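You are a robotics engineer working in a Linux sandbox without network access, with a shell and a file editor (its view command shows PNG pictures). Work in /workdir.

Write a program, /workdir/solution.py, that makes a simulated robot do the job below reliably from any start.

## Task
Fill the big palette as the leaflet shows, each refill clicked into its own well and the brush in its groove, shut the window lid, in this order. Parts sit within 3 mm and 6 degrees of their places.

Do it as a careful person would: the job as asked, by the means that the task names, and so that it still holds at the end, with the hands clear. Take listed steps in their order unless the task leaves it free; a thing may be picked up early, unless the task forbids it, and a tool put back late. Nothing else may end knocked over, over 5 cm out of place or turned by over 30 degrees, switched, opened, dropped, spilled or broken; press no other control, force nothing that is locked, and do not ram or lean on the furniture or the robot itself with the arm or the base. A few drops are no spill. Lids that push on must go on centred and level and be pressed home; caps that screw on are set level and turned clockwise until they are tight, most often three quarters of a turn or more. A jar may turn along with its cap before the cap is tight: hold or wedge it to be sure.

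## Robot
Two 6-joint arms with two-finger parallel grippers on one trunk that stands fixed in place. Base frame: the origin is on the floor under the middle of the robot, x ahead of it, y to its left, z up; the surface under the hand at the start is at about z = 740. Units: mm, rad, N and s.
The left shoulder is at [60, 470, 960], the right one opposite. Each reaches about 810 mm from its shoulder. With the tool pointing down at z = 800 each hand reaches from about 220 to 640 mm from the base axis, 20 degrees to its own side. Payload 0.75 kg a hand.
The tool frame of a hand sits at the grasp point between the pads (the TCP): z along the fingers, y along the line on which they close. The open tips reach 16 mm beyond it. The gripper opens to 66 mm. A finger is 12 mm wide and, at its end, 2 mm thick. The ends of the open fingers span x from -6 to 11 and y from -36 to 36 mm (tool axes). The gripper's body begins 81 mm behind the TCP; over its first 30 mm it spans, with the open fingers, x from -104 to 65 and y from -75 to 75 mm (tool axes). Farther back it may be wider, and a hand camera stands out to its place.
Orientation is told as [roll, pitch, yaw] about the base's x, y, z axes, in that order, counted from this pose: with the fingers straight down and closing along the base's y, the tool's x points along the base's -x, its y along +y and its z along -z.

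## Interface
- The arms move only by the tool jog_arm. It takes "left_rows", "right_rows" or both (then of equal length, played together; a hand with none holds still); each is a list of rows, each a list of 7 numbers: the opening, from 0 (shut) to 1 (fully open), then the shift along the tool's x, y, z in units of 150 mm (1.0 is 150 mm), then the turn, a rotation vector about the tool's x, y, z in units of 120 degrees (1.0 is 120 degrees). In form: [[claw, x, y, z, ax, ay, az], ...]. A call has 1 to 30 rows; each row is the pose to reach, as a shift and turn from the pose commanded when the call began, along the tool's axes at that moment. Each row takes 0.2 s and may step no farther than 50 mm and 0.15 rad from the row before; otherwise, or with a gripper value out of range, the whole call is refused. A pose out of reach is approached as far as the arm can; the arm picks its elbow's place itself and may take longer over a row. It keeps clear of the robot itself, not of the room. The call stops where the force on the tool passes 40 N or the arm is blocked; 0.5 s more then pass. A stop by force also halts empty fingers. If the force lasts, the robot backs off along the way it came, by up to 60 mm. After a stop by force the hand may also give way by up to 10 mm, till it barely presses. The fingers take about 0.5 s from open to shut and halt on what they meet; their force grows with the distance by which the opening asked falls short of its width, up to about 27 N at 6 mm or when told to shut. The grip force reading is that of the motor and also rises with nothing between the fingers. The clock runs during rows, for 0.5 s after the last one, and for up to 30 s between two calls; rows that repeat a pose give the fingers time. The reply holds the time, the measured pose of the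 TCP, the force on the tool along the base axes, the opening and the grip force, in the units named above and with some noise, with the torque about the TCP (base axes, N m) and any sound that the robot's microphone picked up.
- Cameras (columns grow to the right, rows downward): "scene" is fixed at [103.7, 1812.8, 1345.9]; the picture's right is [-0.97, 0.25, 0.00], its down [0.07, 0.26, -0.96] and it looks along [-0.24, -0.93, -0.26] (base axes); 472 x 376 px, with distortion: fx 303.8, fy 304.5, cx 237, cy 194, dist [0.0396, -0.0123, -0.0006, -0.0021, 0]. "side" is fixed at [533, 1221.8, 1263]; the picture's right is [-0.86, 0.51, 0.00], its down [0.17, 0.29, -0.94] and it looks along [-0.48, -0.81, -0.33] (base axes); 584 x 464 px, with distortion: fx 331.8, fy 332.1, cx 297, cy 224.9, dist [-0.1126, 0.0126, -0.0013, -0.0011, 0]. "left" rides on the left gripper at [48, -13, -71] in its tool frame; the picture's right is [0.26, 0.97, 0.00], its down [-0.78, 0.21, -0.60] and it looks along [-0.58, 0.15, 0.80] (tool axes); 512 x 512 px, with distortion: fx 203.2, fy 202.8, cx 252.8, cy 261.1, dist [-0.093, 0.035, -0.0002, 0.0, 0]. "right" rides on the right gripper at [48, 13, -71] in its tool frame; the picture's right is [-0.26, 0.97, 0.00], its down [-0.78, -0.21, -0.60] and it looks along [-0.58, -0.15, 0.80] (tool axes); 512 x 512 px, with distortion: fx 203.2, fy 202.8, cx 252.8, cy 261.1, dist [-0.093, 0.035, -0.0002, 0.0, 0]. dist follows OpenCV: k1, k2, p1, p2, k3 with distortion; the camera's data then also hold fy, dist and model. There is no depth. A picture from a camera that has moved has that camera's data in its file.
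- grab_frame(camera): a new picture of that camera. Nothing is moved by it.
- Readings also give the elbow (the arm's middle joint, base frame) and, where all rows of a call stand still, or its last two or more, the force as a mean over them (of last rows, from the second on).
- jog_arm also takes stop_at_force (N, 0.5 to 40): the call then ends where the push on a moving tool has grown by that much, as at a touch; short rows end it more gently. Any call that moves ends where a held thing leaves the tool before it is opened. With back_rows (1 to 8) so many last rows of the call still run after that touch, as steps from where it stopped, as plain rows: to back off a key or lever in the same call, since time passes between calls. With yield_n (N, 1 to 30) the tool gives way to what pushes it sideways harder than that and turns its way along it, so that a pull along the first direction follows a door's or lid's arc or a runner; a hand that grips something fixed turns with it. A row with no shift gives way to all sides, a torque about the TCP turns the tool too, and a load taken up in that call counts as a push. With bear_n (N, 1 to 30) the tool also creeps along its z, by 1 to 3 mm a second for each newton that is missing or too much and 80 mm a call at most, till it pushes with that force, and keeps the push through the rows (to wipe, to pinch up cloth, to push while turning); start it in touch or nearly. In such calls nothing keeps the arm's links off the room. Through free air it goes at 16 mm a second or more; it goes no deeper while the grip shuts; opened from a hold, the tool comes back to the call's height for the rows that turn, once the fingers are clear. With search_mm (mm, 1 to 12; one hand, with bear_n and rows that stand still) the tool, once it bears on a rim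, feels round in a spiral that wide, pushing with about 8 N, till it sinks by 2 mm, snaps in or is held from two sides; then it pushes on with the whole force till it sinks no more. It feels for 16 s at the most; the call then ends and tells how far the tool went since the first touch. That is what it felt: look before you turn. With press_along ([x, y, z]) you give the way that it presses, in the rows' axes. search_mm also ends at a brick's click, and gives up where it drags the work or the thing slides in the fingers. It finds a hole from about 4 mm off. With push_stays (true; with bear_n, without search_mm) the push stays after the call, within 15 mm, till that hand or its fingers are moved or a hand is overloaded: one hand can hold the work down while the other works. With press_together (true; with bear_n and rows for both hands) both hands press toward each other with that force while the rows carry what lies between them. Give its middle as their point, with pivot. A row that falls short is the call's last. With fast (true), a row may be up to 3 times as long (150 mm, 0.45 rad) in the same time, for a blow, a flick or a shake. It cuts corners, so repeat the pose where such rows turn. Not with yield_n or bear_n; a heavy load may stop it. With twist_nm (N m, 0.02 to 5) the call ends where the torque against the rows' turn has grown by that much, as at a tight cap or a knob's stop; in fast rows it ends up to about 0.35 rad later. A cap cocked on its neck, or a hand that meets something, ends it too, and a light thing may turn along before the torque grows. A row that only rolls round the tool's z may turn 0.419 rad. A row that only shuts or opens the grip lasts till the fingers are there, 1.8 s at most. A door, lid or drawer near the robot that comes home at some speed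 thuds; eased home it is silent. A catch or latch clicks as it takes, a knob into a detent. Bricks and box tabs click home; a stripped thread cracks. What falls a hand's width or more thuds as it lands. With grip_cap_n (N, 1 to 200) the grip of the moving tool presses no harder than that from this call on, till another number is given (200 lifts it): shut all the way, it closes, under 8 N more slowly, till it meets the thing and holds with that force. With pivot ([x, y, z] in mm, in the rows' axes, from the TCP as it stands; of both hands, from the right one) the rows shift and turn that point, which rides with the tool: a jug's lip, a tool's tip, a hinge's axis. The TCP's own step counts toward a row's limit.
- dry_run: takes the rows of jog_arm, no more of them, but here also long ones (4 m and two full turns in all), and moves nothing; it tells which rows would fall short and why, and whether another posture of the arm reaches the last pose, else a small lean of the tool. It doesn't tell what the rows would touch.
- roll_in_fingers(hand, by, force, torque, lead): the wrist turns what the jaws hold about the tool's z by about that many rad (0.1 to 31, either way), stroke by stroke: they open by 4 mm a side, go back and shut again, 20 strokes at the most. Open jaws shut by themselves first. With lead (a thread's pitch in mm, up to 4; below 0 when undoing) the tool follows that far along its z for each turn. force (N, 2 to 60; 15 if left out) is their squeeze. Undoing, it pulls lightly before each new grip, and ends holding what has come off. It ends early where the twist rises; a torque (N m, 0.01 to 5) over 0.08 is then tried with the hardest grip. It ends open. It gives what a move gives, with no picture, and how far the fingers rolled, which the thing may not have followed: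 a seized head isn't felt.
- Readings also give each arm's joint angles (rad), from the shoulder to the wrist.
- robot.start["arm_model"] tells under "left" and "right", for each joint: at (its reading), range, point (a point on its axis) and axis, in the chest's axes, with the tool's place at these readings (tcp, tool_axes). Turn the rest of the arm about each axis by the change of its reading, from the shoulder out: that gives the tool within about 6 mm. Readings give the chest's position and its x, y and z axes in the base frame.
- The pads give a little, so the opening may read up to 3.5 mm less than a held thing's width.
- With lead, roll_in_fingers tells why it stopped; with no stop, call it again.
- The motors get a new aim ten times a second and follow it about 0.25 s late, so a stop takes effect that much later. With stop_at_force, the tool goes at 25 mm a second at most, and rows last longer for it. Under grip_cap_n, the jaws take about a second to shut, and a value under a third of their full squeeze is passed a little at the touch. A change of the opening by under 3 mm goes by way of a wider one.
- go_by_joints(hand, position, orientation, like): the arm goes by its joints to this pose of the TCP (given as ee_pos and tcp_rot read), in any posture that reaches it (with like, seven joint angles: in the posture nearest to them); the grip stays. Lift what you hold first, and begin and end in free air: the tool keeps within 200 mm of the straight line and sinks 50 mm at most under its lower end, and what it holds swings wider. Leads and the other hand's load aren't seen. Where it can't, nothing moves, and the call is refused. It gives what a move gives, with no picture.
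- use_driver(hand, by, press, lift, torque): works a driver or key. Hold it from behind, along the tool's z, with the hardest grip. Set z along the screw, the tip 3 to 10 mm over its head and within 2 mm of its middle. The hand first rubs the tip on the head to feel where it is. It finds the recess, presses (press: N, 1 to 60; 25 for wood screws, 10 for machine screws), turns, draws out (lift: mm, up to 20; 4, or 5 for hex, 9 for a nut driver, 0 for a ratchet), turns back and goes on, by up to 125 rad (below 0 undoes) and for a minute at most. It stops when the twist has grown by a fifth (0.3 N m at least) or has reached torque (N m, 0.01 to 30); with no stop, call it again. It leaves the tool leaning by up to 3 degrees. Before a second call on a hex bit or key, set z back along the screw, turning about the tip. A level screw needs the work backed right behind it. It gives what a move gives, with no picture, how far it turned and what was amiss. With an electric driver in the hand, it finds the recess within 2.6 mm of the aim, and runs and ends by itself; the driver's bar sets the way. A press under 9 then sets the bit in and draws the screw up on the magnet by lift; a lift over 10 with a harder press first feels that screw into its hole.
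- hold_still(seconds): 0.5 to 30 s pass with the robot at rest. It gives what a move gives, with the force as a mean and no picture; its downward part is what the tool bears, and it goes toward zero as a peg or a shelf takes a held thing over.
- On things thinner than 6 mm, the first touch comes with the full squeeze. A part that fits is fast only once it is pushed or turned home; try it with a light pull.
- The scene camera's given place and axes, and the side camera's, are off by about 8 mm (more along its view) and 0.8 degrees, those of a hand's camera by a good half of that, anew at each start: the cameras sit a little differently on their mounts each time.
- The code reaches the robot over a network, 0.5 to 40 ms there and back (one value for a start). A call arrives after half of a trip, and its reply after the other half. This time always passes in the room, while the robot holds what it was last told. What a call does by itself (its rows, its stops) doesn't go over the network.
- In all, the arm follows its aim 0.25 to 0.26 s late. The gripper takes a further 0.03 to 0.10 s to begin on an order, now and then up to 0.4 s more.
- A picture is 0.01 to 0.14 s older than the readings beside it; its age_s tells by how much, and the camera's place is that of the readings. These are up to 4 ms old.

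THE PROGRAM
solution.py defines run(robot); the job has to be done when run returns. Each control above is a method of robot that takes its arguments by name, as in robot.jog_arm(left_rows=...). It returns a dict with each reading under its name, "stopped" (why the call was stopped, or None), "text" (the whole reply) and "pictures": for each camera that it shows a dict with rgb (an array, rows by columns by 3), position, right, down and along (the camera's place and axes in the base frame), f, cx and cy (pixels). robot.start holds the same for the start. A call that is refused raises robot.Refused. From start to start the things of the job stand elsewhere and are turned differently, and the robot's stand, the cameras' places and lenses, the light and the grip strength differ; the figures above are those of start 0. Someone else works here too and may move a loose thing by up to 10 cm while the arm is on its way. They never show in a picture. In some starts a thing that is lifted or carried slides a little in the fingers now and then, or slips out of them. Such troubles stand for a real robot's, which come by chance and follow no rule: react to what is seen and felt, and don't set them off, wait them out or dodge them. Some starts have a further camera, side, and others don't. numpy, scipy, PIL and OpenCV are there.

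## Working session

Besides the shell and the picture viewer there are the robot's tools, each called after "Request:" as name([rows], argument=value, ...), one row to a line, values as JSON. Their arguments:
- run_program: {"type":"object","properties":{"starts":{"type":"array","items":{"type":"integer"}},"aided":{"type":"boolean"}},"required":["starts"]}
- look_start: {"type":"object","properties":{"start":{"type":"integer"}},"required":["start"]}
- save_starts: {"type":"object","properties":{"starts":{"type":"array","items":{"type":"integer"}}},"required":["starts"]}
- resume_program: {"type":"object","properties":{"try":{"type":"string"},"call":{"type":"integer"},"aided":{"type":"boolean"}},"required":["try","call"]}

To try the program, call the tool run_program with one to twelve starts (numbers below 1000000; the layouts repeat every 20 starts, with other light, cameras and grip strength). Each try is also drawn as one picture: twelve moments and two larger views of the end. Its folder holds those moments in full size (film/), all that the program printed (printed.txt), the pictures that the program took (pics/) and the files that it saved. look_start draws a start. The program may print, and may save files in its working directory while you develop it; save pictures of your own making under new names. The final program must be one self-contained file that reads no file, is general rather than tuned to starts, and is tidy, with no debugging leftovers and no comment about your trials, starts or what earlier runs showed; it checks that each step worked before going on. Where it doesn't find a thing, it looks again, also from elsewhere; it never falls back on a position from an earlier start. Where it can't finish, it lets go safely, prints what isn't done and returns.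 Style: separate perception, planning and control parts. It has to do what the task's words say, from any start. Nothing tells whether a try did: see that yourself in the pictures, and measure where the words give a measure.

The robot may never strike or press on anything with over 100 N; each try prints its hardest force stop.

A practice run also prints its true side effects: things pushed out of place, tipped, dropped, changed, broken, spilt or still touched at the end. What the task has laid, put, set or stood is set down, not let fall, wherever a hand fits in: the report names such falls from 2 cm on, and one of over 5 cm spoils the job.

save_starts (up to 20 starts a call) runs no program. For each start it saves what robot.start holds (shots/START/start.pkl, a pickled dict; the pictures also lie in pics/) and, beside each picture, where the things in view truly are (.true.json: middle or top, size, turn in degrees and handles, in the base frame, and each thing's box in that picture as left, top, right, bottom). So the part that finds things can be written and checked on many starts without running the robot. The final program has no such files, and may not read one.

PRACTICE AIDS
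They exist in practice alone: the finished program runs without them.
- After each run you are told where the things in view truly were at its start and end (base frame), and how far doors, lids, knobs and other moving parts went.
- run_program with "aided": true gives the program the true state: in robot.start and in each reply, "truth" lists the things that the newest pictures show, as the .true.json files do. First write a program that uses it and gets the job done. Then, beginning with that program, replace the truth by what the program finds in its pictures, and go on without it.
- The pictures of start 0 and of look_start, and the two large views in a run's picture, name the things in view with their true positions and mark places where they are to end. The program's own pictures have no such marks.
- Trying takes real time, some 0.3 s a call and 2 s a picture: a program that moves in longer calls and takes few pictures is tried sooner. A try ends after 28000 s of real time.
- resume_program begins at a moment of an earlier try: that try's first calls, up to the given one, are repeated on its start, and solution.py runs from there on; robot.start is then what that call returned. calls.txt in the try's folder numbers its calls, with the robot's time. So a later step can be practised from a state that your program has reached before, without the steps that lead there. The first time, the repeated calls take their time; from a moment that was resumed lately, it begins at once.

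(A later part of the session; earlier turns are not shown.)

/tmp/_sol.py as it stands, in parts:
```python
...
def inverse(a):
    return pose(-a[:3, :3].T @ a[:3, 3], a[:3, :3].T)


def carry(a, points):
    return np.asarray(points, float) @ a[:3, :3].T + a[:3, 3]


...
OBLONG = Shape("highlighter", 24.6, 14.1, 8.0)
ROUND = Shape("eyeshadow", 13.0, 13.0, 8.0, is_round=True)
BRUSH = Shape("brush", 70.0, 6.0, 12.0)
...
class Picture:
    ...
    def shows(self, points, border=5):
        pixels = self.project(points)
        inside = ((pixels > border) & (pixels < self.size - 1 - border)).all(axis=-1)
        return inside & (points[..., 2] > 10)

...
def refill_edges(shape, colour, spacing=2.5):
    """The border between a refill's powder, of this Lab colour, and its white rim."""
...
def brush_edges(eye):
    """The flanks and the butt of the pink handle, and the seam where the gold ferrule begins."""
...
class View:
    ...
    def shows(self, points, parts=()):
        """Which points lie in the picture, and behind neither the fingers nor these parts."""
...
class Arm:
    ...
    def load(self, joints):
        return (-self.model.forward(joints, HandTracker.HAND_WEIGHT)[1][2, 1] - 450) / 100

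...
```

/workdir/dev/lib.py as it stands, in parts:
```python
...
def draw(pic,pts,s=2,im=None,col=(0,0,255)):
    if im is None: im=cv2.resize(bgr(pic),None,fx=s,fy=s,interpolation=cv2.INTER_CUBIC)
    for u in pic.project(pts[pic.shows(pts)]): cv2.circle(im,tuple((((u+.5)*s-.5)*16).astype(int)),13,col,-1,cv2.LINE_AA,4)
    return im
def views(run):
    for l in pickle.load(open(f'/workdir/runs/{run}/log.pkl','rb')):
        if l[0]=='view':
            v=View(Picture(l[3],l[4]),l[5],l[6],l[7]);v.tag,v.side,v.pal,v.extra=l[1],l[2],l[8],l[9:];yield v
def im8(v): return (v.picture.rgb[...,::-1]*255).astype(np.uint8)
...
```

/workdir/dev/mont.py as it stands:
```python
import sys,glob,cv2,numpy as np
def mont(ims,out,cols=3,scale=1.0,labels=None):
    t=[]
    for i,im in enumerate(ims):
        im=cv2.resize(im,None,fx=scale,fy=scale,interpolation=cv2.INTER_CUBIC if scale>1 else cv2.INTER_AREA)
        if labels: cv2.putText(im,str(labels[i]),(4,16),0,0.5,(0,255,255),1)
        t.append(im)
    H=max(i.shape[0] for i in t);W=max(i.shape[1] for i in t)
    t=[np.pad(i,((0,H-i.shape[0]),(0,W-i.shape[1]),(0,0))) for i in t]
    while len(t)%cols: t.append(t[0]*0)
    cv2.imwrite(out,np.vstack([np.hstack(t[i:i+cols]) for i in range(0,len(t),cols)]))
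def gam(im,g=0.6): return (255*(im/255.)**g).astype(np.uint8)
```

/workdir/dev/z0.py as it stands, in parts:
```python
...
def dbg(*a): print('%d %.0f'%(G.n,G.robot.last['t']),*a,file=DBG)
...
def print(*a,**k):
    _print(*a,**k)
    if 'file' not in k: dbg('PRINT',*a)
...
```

```bash
cd /workdir && grep -B32 -A28 -m1 'PRINT' runs/020_start7/dbg.txt | cut -c1-210; sed -n '/def refill_edges/,$p' src/30_edges.py | head -90
```

```text
122 192   push 2 [-0.3 -1.2  2.1] F [0.5, 0.6, 1.1] T [-37.  16.   8.] -90.0 1
123 193   push 2 [-0.4 -0.6  1.5] F [-0.6, -0.5, 5.6] T [-37.  17.   7.] -90.0 0
125 195   grip 55.2 55.5
127 196  look#21 advance r [-35.2  18.   26.9] 282 370 [ 0.4  0.   0.2  0.   0.  -0.1]
127 196   part 58 58 [-0.1 -0.2  0.5 -0.   0.3  0.1] at [-36.1  17.1   6. ] T [-36.  17.   7.] -90.0 0
128 201   grip 0 0.2
130 203   settle True [-0.3 -0.9 -0.7 -0.4  0.4 -0.1]
132 205    heard snap push
132 205   push 7 [ 0.2 -1.6  0.5] F [0.9, -0.2, 5.9] T [-36.  17.   6.] -90.0 0
134 207 PLAN rose right tilt 40 yaw 92 cost 8.0 
137 217  look#22 take r [165.1 168.7  32.3] 0 0 [0. 0. 0. 0. 0. 0.]
137 217   part 58 58 [-1.7  0.1  2.9  0.1 -0.8  0. ] at [162.3 163.9   9.9] T [161. 164.   7.] -90.0 0
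145 226   settle False [ 0.2  0.3  1.8 -0.2  0.1  0.4]
146 228   grip 0 48.4
150 235  look#23 bring r [-37.9 -14.2  15.6] 165 205 [-0.1  0.8 -0.1 -0.3  0.3  0.5]
150 235   part 38 43 [-0.4  0.3  0.7  0.4 -0.5  0.2] at [-38.3 -17.1  15.8] T [-38. -22.  18.] -90.0 0
150 235   held [ 2.   0.4 -2. ] 48.4
151 236   settle True [ 0.2 -0.2  0.1 -0.1 -0.1 -0.4]
153 238   push 2 [ 0.1 -1.3  1.2] F [4.3, 2.6, -6.1] T [-36. -24.   9.] -90.0 1
154 239   push 2 [ 0.1 -1.4  0.8] F [-2.9, -1.0, 4.8] T [-36. -24.   9.] -90.0 2
155 241   push 3 [ 0.4 -1.1  0.2] F [-0.6, -2.3, 7.4] T [-36. -24.   8.] -90.0 3
156 242   push 4 [ 0.3 -1.   0.1] F [1.8, 1.3, 6.7] T [-36. -24.   8.] -90.0 4
157 243   push 4 [ 0.2 -1.1  0.1] F [-2.4, -0.4, 7.7] T [-36. -24.   8.] -90.0 4
159 245   grip 55.2 55.5
161 246  look#24 advance r [-35.  -16.5  29.6] 231 279 [ 0.1 -1.2  0.1  0.1  0.  -0.1]
161 246   part 48 58 [-0.  -1.3 -0.5 -2.4 -0.6  0.5] at [-36.1 -18.7   5. ] T [-36. -24.   8.] -89.0 4
162 251   grip 0 0.0
164 253   settle True [ 0.2  0.2  0.2 -0.5  0.2 -0.1]
166 255   push 7 [-0.3 -0.5  2. ] F [2.3, 3.2, 8.7] T [-36. -24.   7.] -89.0 9
167 256   push 11 [-0.8 -1.3  1.7] F [-0.5, 1.2, 14.3] T [-36. -24.   7.] -89.0 9
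168 257   push 15 [-0.9 -1.5  1.5] F [-0.8, 2.0, 21.0] T [-36. -23.   7.] -89.0 9
169 258   push 20 [-1.3 -1.9  1.4] F [-0.9, 1.1, 25.7] T [-36. -23.   7.] -89.0 10
171 260 PRINT Looking again: the highlighter did not click.
174 270  look#25 look_over r [ 16.9   1.8 109.9] 449 588 [-0.5  1.  -0.3 -0.   0.  -0.3]
174 270 PLAN rose right tilt -3 yaw -87 cost 0.8 
176 276  look#26 take r [-35.9 -22.4  27. ] 259 341 [-0.1  1.3 -0.1 -0.1  0.1  0. ]
176 276   part 55 58 [-0.   0.6  2.5 -2.1 -1.1  0.5] at [-35.9 -22.8   9.5] T [-36. -24.   8.] -89.0 9
178 279   settle True [ 0.5 -0.5  0.3 -0.2 -0.   0.3]
179 281   grip 0 48.3
183 284  look#27 bring r [-35.3 -17.6  13.2] 244 277 [0.6 0.2 0.  0.  0.  0. ]
183 284   part 43 43 [ 0.1  0.9  1.2 -6.4 -0.5 -0.3] at [-35.2 -16.6  18.4] T [-35. -18.  18.] -90.0 9
183 284   held [ 1.3  0.1 -5.1] 48.3
185 286   settle True [ 0.3 -0.7  0.3 -0.4  0.3 -0. ]
187 288   push 2 [0.2 0.7 1.9] F [4.8, 5.4, 0.1] T [-36. -17.   7.] -90.0 5
189 290   grip 55.2 55.6
191 292  look#28 advance r [-36.5 -17.4  25.3] 261 312 [ 0.3 -0.  -0.3 -0.   0.   0. ]
191 292   part 58 58 [-0.2 -0.2  0.8 -0.9  0.4  0.1] at [-36.2 -17.6   6.3] T [-36. -18.   7.] -90.0 0
192 296   grip 0 0.0
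193 297   settle True [ 0.   0.1  0.4 -0.1 -0.1  0.1]
195 299    heard snap push
195 299   push 7 [-0.8 -0.6  0.4] F [1.9, 3.6, 8.0] T [-36. -17.   6.] -89.0 0
197 301 PLAN lilac right tilt -31 yaw -88 cost 2.7 
199 304  look#29 take r [-18.5 235.4  28.5] 99 219 [-0.5  0.9  0.  -0.  -0.   0.1]
199 304   part 58 58 [-0.1  0.4  1.3 -0.  -0.3 -0.1] at [-17.2 233.1   8.3] T [-18. 232.   7.] -90.0 0
201 307   settle True [ 0.   0.3  0.8  0.1 -0.4  0.1]
202 309   grip 0 48.4
206 315  look#30 bring r [-35.4 -49.3  13.8] 268 335 [ 0.1 -0.6 -0.5 -0.  -0.1 -0.2]
206 315   part 38 42 [ 0.4 -0.  -2.4 -0.5 -0.3  0.3] at [-35.  -51.8  13.8] T [-35. -52.  12.] -90.0 4
206 315   held [-2.2  0.4 -1.2] 48.2
207 316   settle True [ 0.  -0.2 -0.  -0.3  0.4 -0. ]
209 318    heard snap push
def refill_edges(shape, colour, spacing=2.5):
    """The border between a refill's powder, of this Lab colour, and its white rim."""
    chroma = np.hypot(*colour[1:])
    if chroma > 8:
        tint, inset = np.r_[0, -colour[1:]] / chroma / (0.12 * chroma), REFILL_RIM
    elif colour[0] < BOARD_LIGHTNESS:
        tint, inset = DARK_INSIDE, REFILL_RIM
    else:
        tint, inset = -DARK_INSIDE, 0.0
    return Edges.level(*shape.outline(spacing, -inset), tint)


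def brush_edges(eye):
    """The flanks and the butt of the pink handle, and the seam where the gold ferrule begins."""
    along, radius, pink_inside = np.array([1.0, 0, 0]), BRUSH.half_y, (-0.1, -0.5, 0)
    facing = (eye + UP * radius) * (0, 1, 1)
    grazing = math.acos(min(radius / np.linalg.norm(facing), 1.0))
    facing /= np.linalg.norm(facing)

    def ring(x, size, angles):
        radial = np.outer(np.cos(angles), facing) + np.outer(np.sin(angles), np.cross(along, facing))
        return np.outer(x, along) + radial * size - UP * radius, radial

    def group(points, tangents, outward, tint):
        return Edges(*np.broadcast_arrays(points, tangents, outward, np.array(tint, float), 0.0))

    flank = np.arange(HANDLE_TAPER + 3 - BRUSH.half_x, FERRULE_FROM - 2, 3.0)
    points, radial = ring(np.tile(flank, 2), radius, np.repeat((-grazing, grazing), len(flank)))
    groups = [group(points, along, radial, pink_inside)]
    arc = np.linspace(-0.8, 0.8, 9)
    points, radial = ring(np.full(9, FERRULE_FROM), radius, arc)
    groups.append(group(points, np.cross(along, radial), along, (0, 0, 0.25)))
    points, radial = ring(np.full(9, -BRUSH.half_x), BUTT_RADIUS,
                          arc + math.pi * (eye[0] < -BRUSH.half_x))
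    return Edges.joined(groups + [group(points, np.cross(along, radial), -along, pink_inside)])
```

```bash
cd /workdir/dev && cat > d1.py <<'E'
from lib import *
import sys
def show(run,i,s=1.5):
    L=pickle.load(open(f'/workdir/runs/{run}/log.pkl','rb'))
    V=list(views(run));v=V[i]
    im=cv2.resize(im8(v),None,fx=s,fy=s,interpolation=cv2.INTER_CUBIC)
    for l in L:
        if l[0]=='fit' and l[1]==i:
            shape={x.name:x for x in(OBLONG,ROUND,BRUSH)}[l[2]]
            for place,col in((l[3],(255,0,0)),(l[6],(0,0,255))):
                e=brush_edges(carry(inverse(place),v.eye)) if shape is BRUSH else refill_edges(shape,l[4])
                P=carry(place,e.points);P=P[v.shows(P)]
                draw(v.picture,carry(inverse(v.camera),P),s,im,col)
    return im
if __name__=='__main__':
    a=[x.split(':') for x in sys.argv[1:]]
    mont([show(r,int(i)) for r,i in a],'../v/a.png',2)
E
python d1.py 020_start0:50 020_start0:51 020_start7:23 020_start7:24
```

```text
(no output)
```

View /workdir/v/a.png

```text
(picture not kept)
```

```bash
cd /workdir && sed -n '1,/^def hollow_edges/p' src/30_edges.py
```

```text
# ======================================================================================
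# Perception: fitting the edges of a known shape to a picture.
# ======================================================================================

class Picture:
    """A camera picture in Lab colours, with its lens. Points are in the camera's frame."""

    def __init__(self, data, gain):
        self.rgb = np.clip(np.asarray(data["rgb"]) / 255 * gain, 0, 1).astype(np.float32)
        self.lab = cv2.cvtColor(self.rgb, cv2.COLOR_RGB2Lab)
        self.size = np.array(self.lab.shape[1::-1])
        self.focus = np.array([data["f"], data.get("fy", data["f"])])
        self.middle = np.array([data["cx"], data["cy"]])
        self.distortion = np.asarray(data.get("dist", np.zeros(5)), float)
        self.camera_as_read = pose(data["position"],
                                   orthonormal([data["right"], data["down"], data["along"]]))

    def project(self, points):
        flat = np.clip(points[..., :2] / np.maximum(points[..., 2:], 1e-3), -3, 3)
        x, y = flat[..., 0], flat[..., 1]
        k1, k2, p1, p2, k3 = self.distortion
        r2 = x * x + y * y
        gain = 1 + r2 * (k1 + r2 * (k2 + r2 * k3))
        bent = np.stack([x * gain + 2 * p1 * x * y + p2 * (r2 + 2 * x * x),
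                         y * gain + 2 * p2 * x * y + p1 * (r2 + 2 * y * y)], axis=-1)
        return bent * self.focus + self.middle

    def rays(self, pixels):
        """The points at depth 1 that these pixels show."""
        bent = (np.reshape(pixels, (-1, 1, 2)) - self.middle) / self.focus
        flat = cv2.undistortPoints(bent, np.eye(3), self.distortion)[:, 0]
        return np.c_[flat, np.ones(len(flat))]

    def shows(self, points, border=5):
        pixels = self.project(points)
        inside = ((pixels > border) & (pixels < self.size - 1 - border)).all(axis=-1)
        return inside & (points[..., 2] > 10)

    def sample(self, pixels, as_rgb=False):
        """The colours at a table of pixels."""
        pixels = np.asarray(pixels, np.float32)
        return cv2.remap(self.rgb if as_rgb else self.lab, pixels[..., 0], pixels[..., 1],
                         cv2.INTER_CUBIC, borderMode=cv2.BORDER_REPLICATE)


@dataclass
class Edges:
    """Points on edges. `tint` weighs the Lab gradient so that a clear edge gives about 1.

    An edge with a `band` is a dark stripe, which reaches that far to both sides."""
    points: np.ndarray
    tangents: np.ndarray
    outward: np.ndarray
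    tint: np.ndarray
    band: np.ndarray

    @staticmethod
    def level(points, outward, tint, band=0.0):
        return Edges(points, np.cross(UP, outward), outward,
                     np.broadcast_to(tint, points.shape), np.broadcast_to(band, points.shape))

    @staticmethod
    def joined(groups):
        return Edges(*map(np.vstack, zip(*(vars(group).values() for group in groups))))

    def __len__(self):
        return len(self.points)

    def __getitem__(self, chosen):
        return Edges(*(values[chosen] for values in vars(self).values()))

    def carried(self, a):
        axes = a[:3, :3].T
        return Edges(carry(a, self.points), self.tangents @ axes, self.outward @ axes,
                     self.tint, self.band @ axes)


@dataclass
class Fit:
    place: np.ndarray
    covariance: np.ndarray
    found: int = 0
    sought: int = 0

    @property
    def share(self):
        return self.found / max(self.sought, 1)

    def carried(self, a):
        axes = block_diag(a[:3, :3], a[:3, :3])
        return replace(self, place=a @ self.place, covariance=axes @ self.covariance @ axes.T)


class EdgeFitter:
    """Finds the pose that lays a model's edges on those of a picture.

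    Either the edges move (`camera` is then the camera's fixed pose), or the camera does
    (`camera` is then its pose on the moving hand)."""

    PITCH = 0.5
    NOISE = 1.0

    def __init__(self, picture, camera, camera_moves):
        self.picture, self.camera, self.camera_moves = picture, camera, camera_moves
        self.random = np.random.default_rng(0)

    def to_camera(self, place):
        return inverse(place @ self.camera) if self.camera_moves else inverse(self.camera) @ place

    def lay(self, edges, place):
        """Pixels of the edges, their normals there, and how a step shifts them along these."""
        project, seen = self.picture.project, edges.carried(self.to_camera(place))
        pixels = project(seen.points)
        along = project(seen.points + 0.1 * seen.tangents) - pixels
        normals = np.c_[along[:, 1], -along[:, 0]]
        normals /= np.linalg.norm(normals, axis=1, keepdims=True) + 1e-12
        outward = ((project(seen.points + 0.1 * seen.outward) - pixels) * normals).sum(axis=1)
        normals *= np.where(outward < 0, -1, 1)[:, None]
        widths = 2 * np.abs(((project(seen.points + seen.band) - pixels) * normals).sum(axis=1))
        slopes = np.empty((len(edges), 6))
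        for axis, size in enumerate((1e-2,) * 3 + (1e-4,) * 3):
            moved = carry(self.to_camera(nudged(place, np.eye(6)[axis] * size)), edges.points)
            slopes[:, axis] = ((project(moved) - pixels) * normals).sum(axis=1) / size
        return pixels, normals, widths, slopes

    def responses(self, edges, pixels, normals, widths, reach):
        """How much the picture looks like each edge, at offsets along its normal."""
        pad = 16
        steps = int(reach / self.PITCH) + pad
        offsets = np.arange(-steps, steps + 1) * self.PITCH
        line = pixels[:, None] + offsets[:, None] * normals[:, None]
        side = normals[:, None, ::-1] * (1, -1)
        profile = sum(self.picture.sample(line + k * side) for k in (-1.2, 0.0, 1.2)) / 3
        slope = gaussian_filter1d((profile * edges.tint[:, None]).sum(axis=2), 0.8 / self.PITCH,
                                  axis=1, order=1) / self.PITCH
        half = np.round(np.clip(widths, 2.0, 10.0) / 2 / self.PITCH).astype(int)[:, None]
        columns = np.arange(pad, len(offsets) - pad)[None]
        stripe = (np.take_along_axis(slope, columns + half, 1)
                  - np.take_along_axis(slope, columns - half, 1))
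        is_stripe = np.abs(edges.band).any(axis=1, keepdims=True)
        return offsets[pad:-pad], np.where(is_stripe, stripe, slope[:, pad:-pad])

    def search(self, edges, place, covariance):
        """The pose, among those the covariance allows, with the strongest edges."""
        pixels, normals, widths, slopes = self.lay(edges, place)
        root = np.linalg.cholesky(covariance)
        slopes = slopes @ root
        doubt = np.percentile(np.linalg.norm(slopes, axis=1), 80)
        if doubt < 0.8:
            return place
        reach = min(3.5 * doubt + 2, 36)
        offsets, response = self.responses(edges, pixels, normals, widths, reach)
        strength, rows = np.clip(response, 0, 3) ** 0.7, np.arange(len(edges))
        mean, scatter = np.zeros(6), 1.5 * np.eye(6)
        for _ in range(9):
            blur = np.median(np.linalg.norm(slopes @ scatter, axis=1)) * 0.25
            soft = gaussian_filter1d(strength, max(blur, 0.5) / self.PITCH, axis=1)
            tries = mean + self.random.standard_normal((500, 6)) @ scatter.T
            columns = np.rint((tries @ slopes.T - offsets[0]) / self.PITCH).astype(int)
            score = soft[rows, np.clip(columns, 0, len(offsets) - 1)].sum(axis=1)
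            best = tries[np.argsort(0.25 * (tries ** 2).sum(axis=1) - score)[:40]]
            mean = best.mean(axis=0)
            scatter = np.linalg.cholesky(1.3 * np.cov(best.T) + 1e-8 * np.eye(6))
        return nudged(place, root @ mean)

    def match(self, edges, place, reach):
        """For each edge: the offset of its likeliest match, its weight, and the slopes."""
        pixels, normals, widths, slopes = self.lay(edges, place)
        offsets, response = self.responses(edges, pixels, normals, widths, reach + 1)
        middle = response[:, 1:-1]
        is_peak = (middle >= response[:, :-2]) & (middle > response[:, 2:])
        likely = np.where(is_peak, middle, 0) * np.exp(-0.5 * (offsets[1:-1] / reach) ** 2)
        column, rows = likely.argmax(axis=1) + 1, np.arange(len(edges))
        before, peak, after = (response[rows, column + k] for k in (-1, 0, 1))
        shift = 0.5 * (after - before) / np.maximum(2 * peak - before - after, 1e-6)
        weights = np.clip(peak, 0, 1) ** 2 * (likely.max(axis=1) > 0.3)
        return offsets[column] + np.clip(shift, -1, 1) * self.PITCH, weights, slopes

    def fit(self, edges_at, guess, covariance):
        """Fit the edges that `edges_at(pose)` gives, beginning at a guess."""
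        place, prior, edges = guess, np.linalg.inv(covariance), edges_at(guess)
        if len(edges) < 8:
            return Fit(guess, covariance)
        place = self.search(edges, guess, covariance)
        for reach in (3.5, 2.5, 1.5, 1.5):
            edges = edges_at(place) if reach > 2 else edges
            if len(edges) < 8:
                return Fit(guess, covariance)
            offsets, weights, slopes = self.match(edges, place, reach)
            drift, step = step_between(guess, place), np.zeros(6)
            for softness in (reach, reach / 2, reach / 3, reach / 3):
                misses = offsets - slopes @ step
                trust = weights / (1 + (misses / softness) ** 2) ** 1.5 / self.NOISE ** 2
                information = prior + slopes.T @ (slopes * trust[:, None])
                step = np.linalg.solve(information, slopes.T @ (trust * offsets) - prior @ drift)
            place = nudged(place, step)
        found = int(((np.abs(offsets - slopes @ step) < 0.8) & (weights > 0.25)).sum())
        return Fit(place, np.linalg.inv(information), found, len(edges))


DARK_INSIDE = np.array([0.25, 0.0, 0.0])
BOARD_GREY, BOARD_LIGHTNESS = 0.55, 58.0


def finger_edges(opening):
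    groups = []
    for side in (-1, 1):
        for start, end, skip, count in FINGER_EDGES:
            start, end = (np.add(p, (0, opening / 2, 0)) * (1, side, 1) for p in (start, end))
            points = start + np.outer(np.linspace(skip, 1 - skip, count), end - start)
            tangents = np.tile((end - start) / np.linalg.norm(end - start), (count, 1))
            inner = np.array([-1.0, side * (opening / 2 + 12), -35.0])
            outward = (points - inner) / 40
            groups.append(Edges(points, tangents, outward, np.tile(DARK_INSIDE, (count, 1)),
                                0 * points))
    return Edges.joined(groups)


def hollow_edges(shape, middle, eye):
```

```bash
cd /workdir && cat > dev/sumr.py <<'E'
import sys,re
for run in sys.argv[1:]:
    print(run);cur=None
    for l in open(f'/workdir/runs/{run}/dbg.txt'):
        w=l.split()
        if len(w)<3: continue
        f=lambda s:[float(x) for x in s.split()]
        br=re.findall(r'\[([^\]]*)\]',l)
        if w[2]=='PLAN':
            if cur: print(cur)
            cur='%s %s %s t%s y%s%s|'%(w[1],w[3][:4],w[4][0],w[6],w[8],' RELAY' if 'RELAY' in l else '')
        elif cur is None: continue
        elif w[2]=='part' and len(br)>2:
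            a,t=f(br[1]),f(br[2]);cur+=' e(%.0f %.0f %.1f)'%tuple(x-y for x,y in zip(a,t))
        elif w[2]=='held': h=f(br[0]);cur+=' H(%.1f %.1f)'%(h[0],h[2])
        elif w[2]=='settle' and w[3]=='False': cur+=' SF(%.1f %.1f %.1f)'%tuple(f(br[0])[:3])
        elif w[2]=='push': cur+=' p%s(%.1f %.1f %.1f)'%(w[3],*f(br[0]))
        elif w[2]=='heard': cur+=' '+''.join(w[3:-1]).upper()
        elif w[2]=='PRINT': cur+=' !!'+' '.join(w[5:])
        elif w[2]in('MOVED','STOP'): cur+=' '+' '.join(w[2:])
    print(cur)
E
python dev/sumr.py 020_start0 020_start7 | grep -v brus | cut -c1-260; grep 'found rose\|sight' runs/020_start17/dbg.txt
```

```text
020_start0
40 pear l t0 y-88| e(1 2 0.6) e(0 -0 -0.7) H(0.7 -5.5) SF(1.3 0.6 0.2) p2(0.9 -0.4 2.3) p2(0.9 -0.4 2.3) p3(1.1 -0.3 1.9) p4(1.1 -0.4 1.8) p4(1.1 -0.4 1.8) e(0 -0 -0.5) SNAP p7(-0.5 -1.1 1.1)
84 gold l t5 y-88| e(0 2 0.5) e(1 1 0.2) H(1.5 -4.5) p2(0.0 0.6 1.8) e(0 -0 -0.9) SNAP p7(0.0 1.2 1.1)
116 copp l t10 y-88| e(0 2 0.8) SF(-0.3 -1.6 0.5) e(0 -0 -0.4) H(2.2 -3.7) SF(1.0 0.7 0.4) p2(-0.1 0.0 0.3) e(1 -1 -1.1) SNAP p7(-0.5 0.4 0.6)
156 rose l t-20 y92| e(1 0 2.1) e(1 0 -0.1) H(-1.8 -4.5) SF(1.0 -0.5 0.6) p2(0.1 0.6 2.1) e(0 -0 -0.5) SNAP p7(-0.1 0.9 0.9)
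196 lila l t-29 y92| e(-0 1 1.8) e(1 -0 0.1) H(-0.4 -4.3) p2(2.3 -0.2 2.5) p2(2.0 0.1 2.4) p3(2.0 -0.0 2.1) p4(1.8 0.2 2.1) p4(1.8 0.2 2.1) e(0 -0 -0.8) !!the highlighter does not lie in its place.
240 lila r t-6 y92| e(0 -0 0.9) e(1 -0 -0.1) H(-0.6 -4.7) p2(0.3 -0.6 1.3) e(0 -0 -0.7) SNAP p7(-1.0 0.0 0.0)
277 bron l t-30 y92| e(-1 1 -0.2) e(0 -1 -0.6) H(-4.3 -0.6) p2(0.2 -0.2 0.7) e(1 -0 -1.5) SNAP p7(1.1 0.9 1.3)
323 ivor r t-20 y-106| e(2 -0 -0.6) e(-1 -0 -0.8) H(-1.3 -4.0) SF(0.7 0.1 0.6) p2(-0.3 -0.1 0.7) e(0 -1 -1.3) SNAP p7(-0.2 -2.1 0.1)
369 peac r t-15 y-81| e(-1 -1 0.2) e(1 -1 -0.4) H(-1.6 -3.6) SNAP p2(0.3 -0.8 0.5) POP e(1 0 0.3) SNAP p7(0.1 -1.8 0.1)
398 cher r t-10 y-105| e(-1 -1 -0.1) e(-0 -1 -0.4) H(-0.9 -3.0) p2(1.8 -0.1 1.5) p2(-0.2 -0.4 0.4) SNAP e(-0 -0 -0.6) p7(1.1 0.2 -0.3)
430 plum r t-10 y-75| e(-1 -0 0.4) e(-1 -1 -0.5) H(1.3 -3.6) p2(0.2 -0.3 1.2) e(-1 -1 -1.3) SNAP p7(-1.1 0.5 -0.1)
459 navy r t-5 y-75| e(-1 -0 0.3) e(-1 -0 -1.1) H(-0.6 -5.2) p2(0.2 -0.0 1.2) e(-1 -1 -1.3) SNAP p7(-0.2 -1.6 -0.3)
486 moss r t-5 y-75| e(-1 -1 -0.2) SF(-0.6 1.2 0.5) e(-1 -0 -0.4) H(-0.7 -4.5) p2(0.1 -0.8 1.2) SNAP p2(-0.2 -0.4 0.3) e(-1 0 -0.5) p7(0.9 -0.6 -0.1)
519 char r t-5 y-76| e(-1 -0 0.0) e(-1 -0 -0.1) H(0.3 -4.2) p2(-0.5 -1.4 1.8) p2(-0.0 -0.2 1.0) e(-0 -1 -1.4) SNAP p7(-1.9 -4.0 -0.1)
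020_start7
36 pear l t-26 y92| e(-8 4 2.7) e(2 -2 0.1) e(2 -0 0.3) e(-0 0 -0.5) H(-0.4 -4.1) p2(1.0 1.0 2.1) p2(1.2 1.0 2.1) p3(1.3 1.1 2.1) p4(1.2 1.3 2.1) p4(1.2 1.3 2.1) e(0 0 -1.8) SNAP p7(1.5 1.8 1.1)
90 gold r t-15 y-88| e(-0 0 0.5) e(-1 0 2.1) H(0.7 -2.1) SNAP p2(0.1 -0.2 1.9) e(0 0 -0.3) p7(1.3 -1.9 0.9)
131 copp l t-30 y92 RELAY| e(1 2 1.1) e(0 1 -0.2) H(-0.2 -3.8) p1.5(-0.3 0.2 2.7) e(-0 0 -0.1)
164 copp r t-15 y-89| e(0 0 0.1) e(0 0 0.1) H(0.6 -3.7) p2(-0.3 -1.2 2.1) p2(-0.4 -0.6 1.5) e(-0 0 -1.0) SNAP p7(0.2 -1.6 0.5)
207 rose r t40 y92| e(1 -0 2.9) SF(0.2 0.3 1.8) e(-0 5 -2.2) H(2.0 -2.0) p2(0.1 -1.3 1.2) p2(0.1 -1.4 0.8) p3(0.4 -1.1 0.2) p4(0.3 -1.0 0.1) p4(0.2 -1.1 0.1) e(-0 5 -3.0) p7(-0.3 -0.5 2.0) p11(-0.8 -1.3 1.7) p15(-0.9 -1.5 1.5) p20(-1.3 -1.9 1.4) !!the highligh
270 rose r t-3 y-87| e(0 1 1.5) e(-0 1 0.4) H(1.3 -5.1) p2(0.2 0.7 1.9) e(-0 0 -0.7) SNAP p7(-0.8 -0.6 0.4)
301 lila r t-31 y-88| e(1 1 1.3) e(0 0 1.8) H(-2.2 -1.2) SNAP p2(0.5 -0.4 0.4) e(0 1 0.0) p7(-0.7 -1.1 0.9)
332 bron r t-25 y-88| e(1 1 0.0) e(-1 1 -1.1) H(-1.8 -3.6) p2(-0.8 -0.2 1.2) p2(-0.5 -0.1 1.0) e(-0 1 -1.5) SNAP p7(-0.1 -1.1 0.8)
367 ivor r t-10 y-76| e(-1 -1 0.5) e(0 0 0.1) H(-1.1 -4.7) p2(0.6 0.3 2.3) p2(-0.1 -0.3 2.2) p3(-0.0 -0.4 2.1) e(0 -0 -1.3) SNAP p7(0.9 -1.2 1.6)
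401 peac r t-5 y-75| e(0 -0 -0.2) e(0 -0 0.3) H(-0.2 -3.5) p2(-0.3 -0.7 1.6) e(0 -1 -1.4) SNAP p7(1.2 -0.8 1.2)
432 cher r t-5 y-75| e(-0 -1 -0.8) e(-0 -0 -1.3) H(-0.8 -3.5) p2(0.4 -0.9 0.7) p2(-0.1 -0.8 0.2) p3(0.1 -0.9 0.0) p4(0.1 -0.9 0.1) p4(0.1 -0.9 0.1) e(-0 -0 -1.7) SNAP p7(0.6 -0.8 1.3)
478 plum r t-5 y-99| e(-1 0 -2.7) e(0 -0 -0.5) H(-0.5 -3.8) p2(-0.4 -0.8 0.7) p2(0.3 -0.4 0.6) e(0 -0 -1.7) SNAP p7(0.4 -0.3 1.0)
507 navy r t-5 y-75| e(-0 -0 -1.5) e(0 -1 -0.5) H(-0.6 -3.9) p2(-0.5 -0.9 0.5) p2(-0.1 -0.8 0.5) p3(0.0 -0.8 0.5) p4(-0.1 -0.8 0.3) p4(-0.1 -0.8 0.3) e(-0 -0 -1.6) SF(1.7 0.3 1.0) SNAP p7(-0.2 -1.6 1.1)
546 moss r t-5 y-105| e(1 -0 -0.8) e(-0 0 -0.6) H(0.2 -3.8) p2(-1.0 -0.7 0.8) p2(-0.7 -0.6 0.8) p3(-0.5 -0.9 0.3) p4(-0.5 -1.0 0.2) p4(-0.5 -1.0 0.2) e(-0 0 -1.5) SNAP p7(-1.2 -2.7 0.7)
581 char r t-5 y-75| e(-1 -1 -2.0) e(-1 -1 -0.3) H(0.3 -3.6) p2(-0.3 -0.7 0.6) p2(0.1 -0.1 0.2) SNAP POP e(-1 -1 -1.8) SNAP p7(0.0 -0.8 0.9)
1 0 sight#0 left False False [1.07, 1.07, 1.07]
2 0 sight#1 right True (array([ 381.4, -128.5,    0. ]), 2.0) [1.33, 1.41, 1.51]
5 9 sight#2 left True (array([ 381.4, -128.5,    0. ]), 2.0) [1.02, 1.08, 1.17]
17 39   found rose [162.4 165.    7. ] T [160. 165.   7.] -90.0 0
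```

```bash
cd /workdir && grep -B4 -A3 'heard pop' runs/020_start{0,7}/dbg.txt | cut -d- -f2- | cut -c1-150; cd dev; python - <<'E'
from lib import *
V=list(views('020_start0'))
print([(i,v.tag,v.side) for i,v in enumerate(V) if v.tag in('look_over','take')][:14])
ims=[cv2.resize(im8(V[i]),None,fx=1.4,fy=1.4,interpolation=cv2.INTER_CUBIC) for i in (26,52)]
cv2.imwrite('../v/a.png',np.hstack(ims))
E
```

```text
271 383   held [-1.6 -0.1 -3.6] 25.0
272 384   settle True [ 0.4  0.4  0.5 -0.2  0.5  0.1]
274 386    heard snap push
274 386   push 2 [ 0.3 -0.8  0.5] F [-1.3, -0.4, 2.6] T [45.9 60.8  6. ] 82.0 0
runs/020_start0/dbg.txt:276 388    heard pop grip
276 388   grip 32.0 31.9
278 390  look#34 advance r [46.5 62.9 27.9] 243 316 [-0.1  0.8 -0.   0.   0.1  0.2]
278 390   part 30 30 [ 0.2 -0.1 -0.2  0.3 -0.2  0. ] at [46.5 60.9  5.3] T [45.9 60.8  5. ] 82.0 0
-
425 596   settle True [ 0.1 -0.6 -0.5 -0.3  0.   0. ]
427 599   push 2 [-0.3 -0.7  0.6] F [-5.1, -2.1, 2.7] T [ 46. -92.   7.] 78.0 1
428 600   push 2 [ 0.1 -0.1  0.2] F [3.1, 2.5, 3.0] T [ 47. -91.   6.] 78.0 0
429 601    heard snap push
runs/020_start7/dbg.txt:430 602    heard pop grip
430 602   grip 32.0 32.2
432 604  look#55 advance r [ 45.1 -91.7  25.5] 219 229 [-0.3  0.   0.2 -0.   0.  -0.1]
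432 604   part 30 30 [-0.5 -0.9 -0.3  1.1 -0.3  0. ] at [ 45.8 -92.4   5.2] T [ 47. -91.   7.] 78.0 0
[(3, 'look_over', 'right'), (4, 'look_over', 'right'), (5, 'look_over', 'right'), (6, 'look_over', 'left'), (7, 'take', 'left'), (10, 'take', 'left'), (13, 'take', 'left'), (16, 'take', 'left'), (19, 'take', 'left'), (22, 'look_over', 'right'), (23, 'take', 'right'), (26, 'take', 'left'), (29, 'take', 'right'), (32, 'take', 'right')]
```

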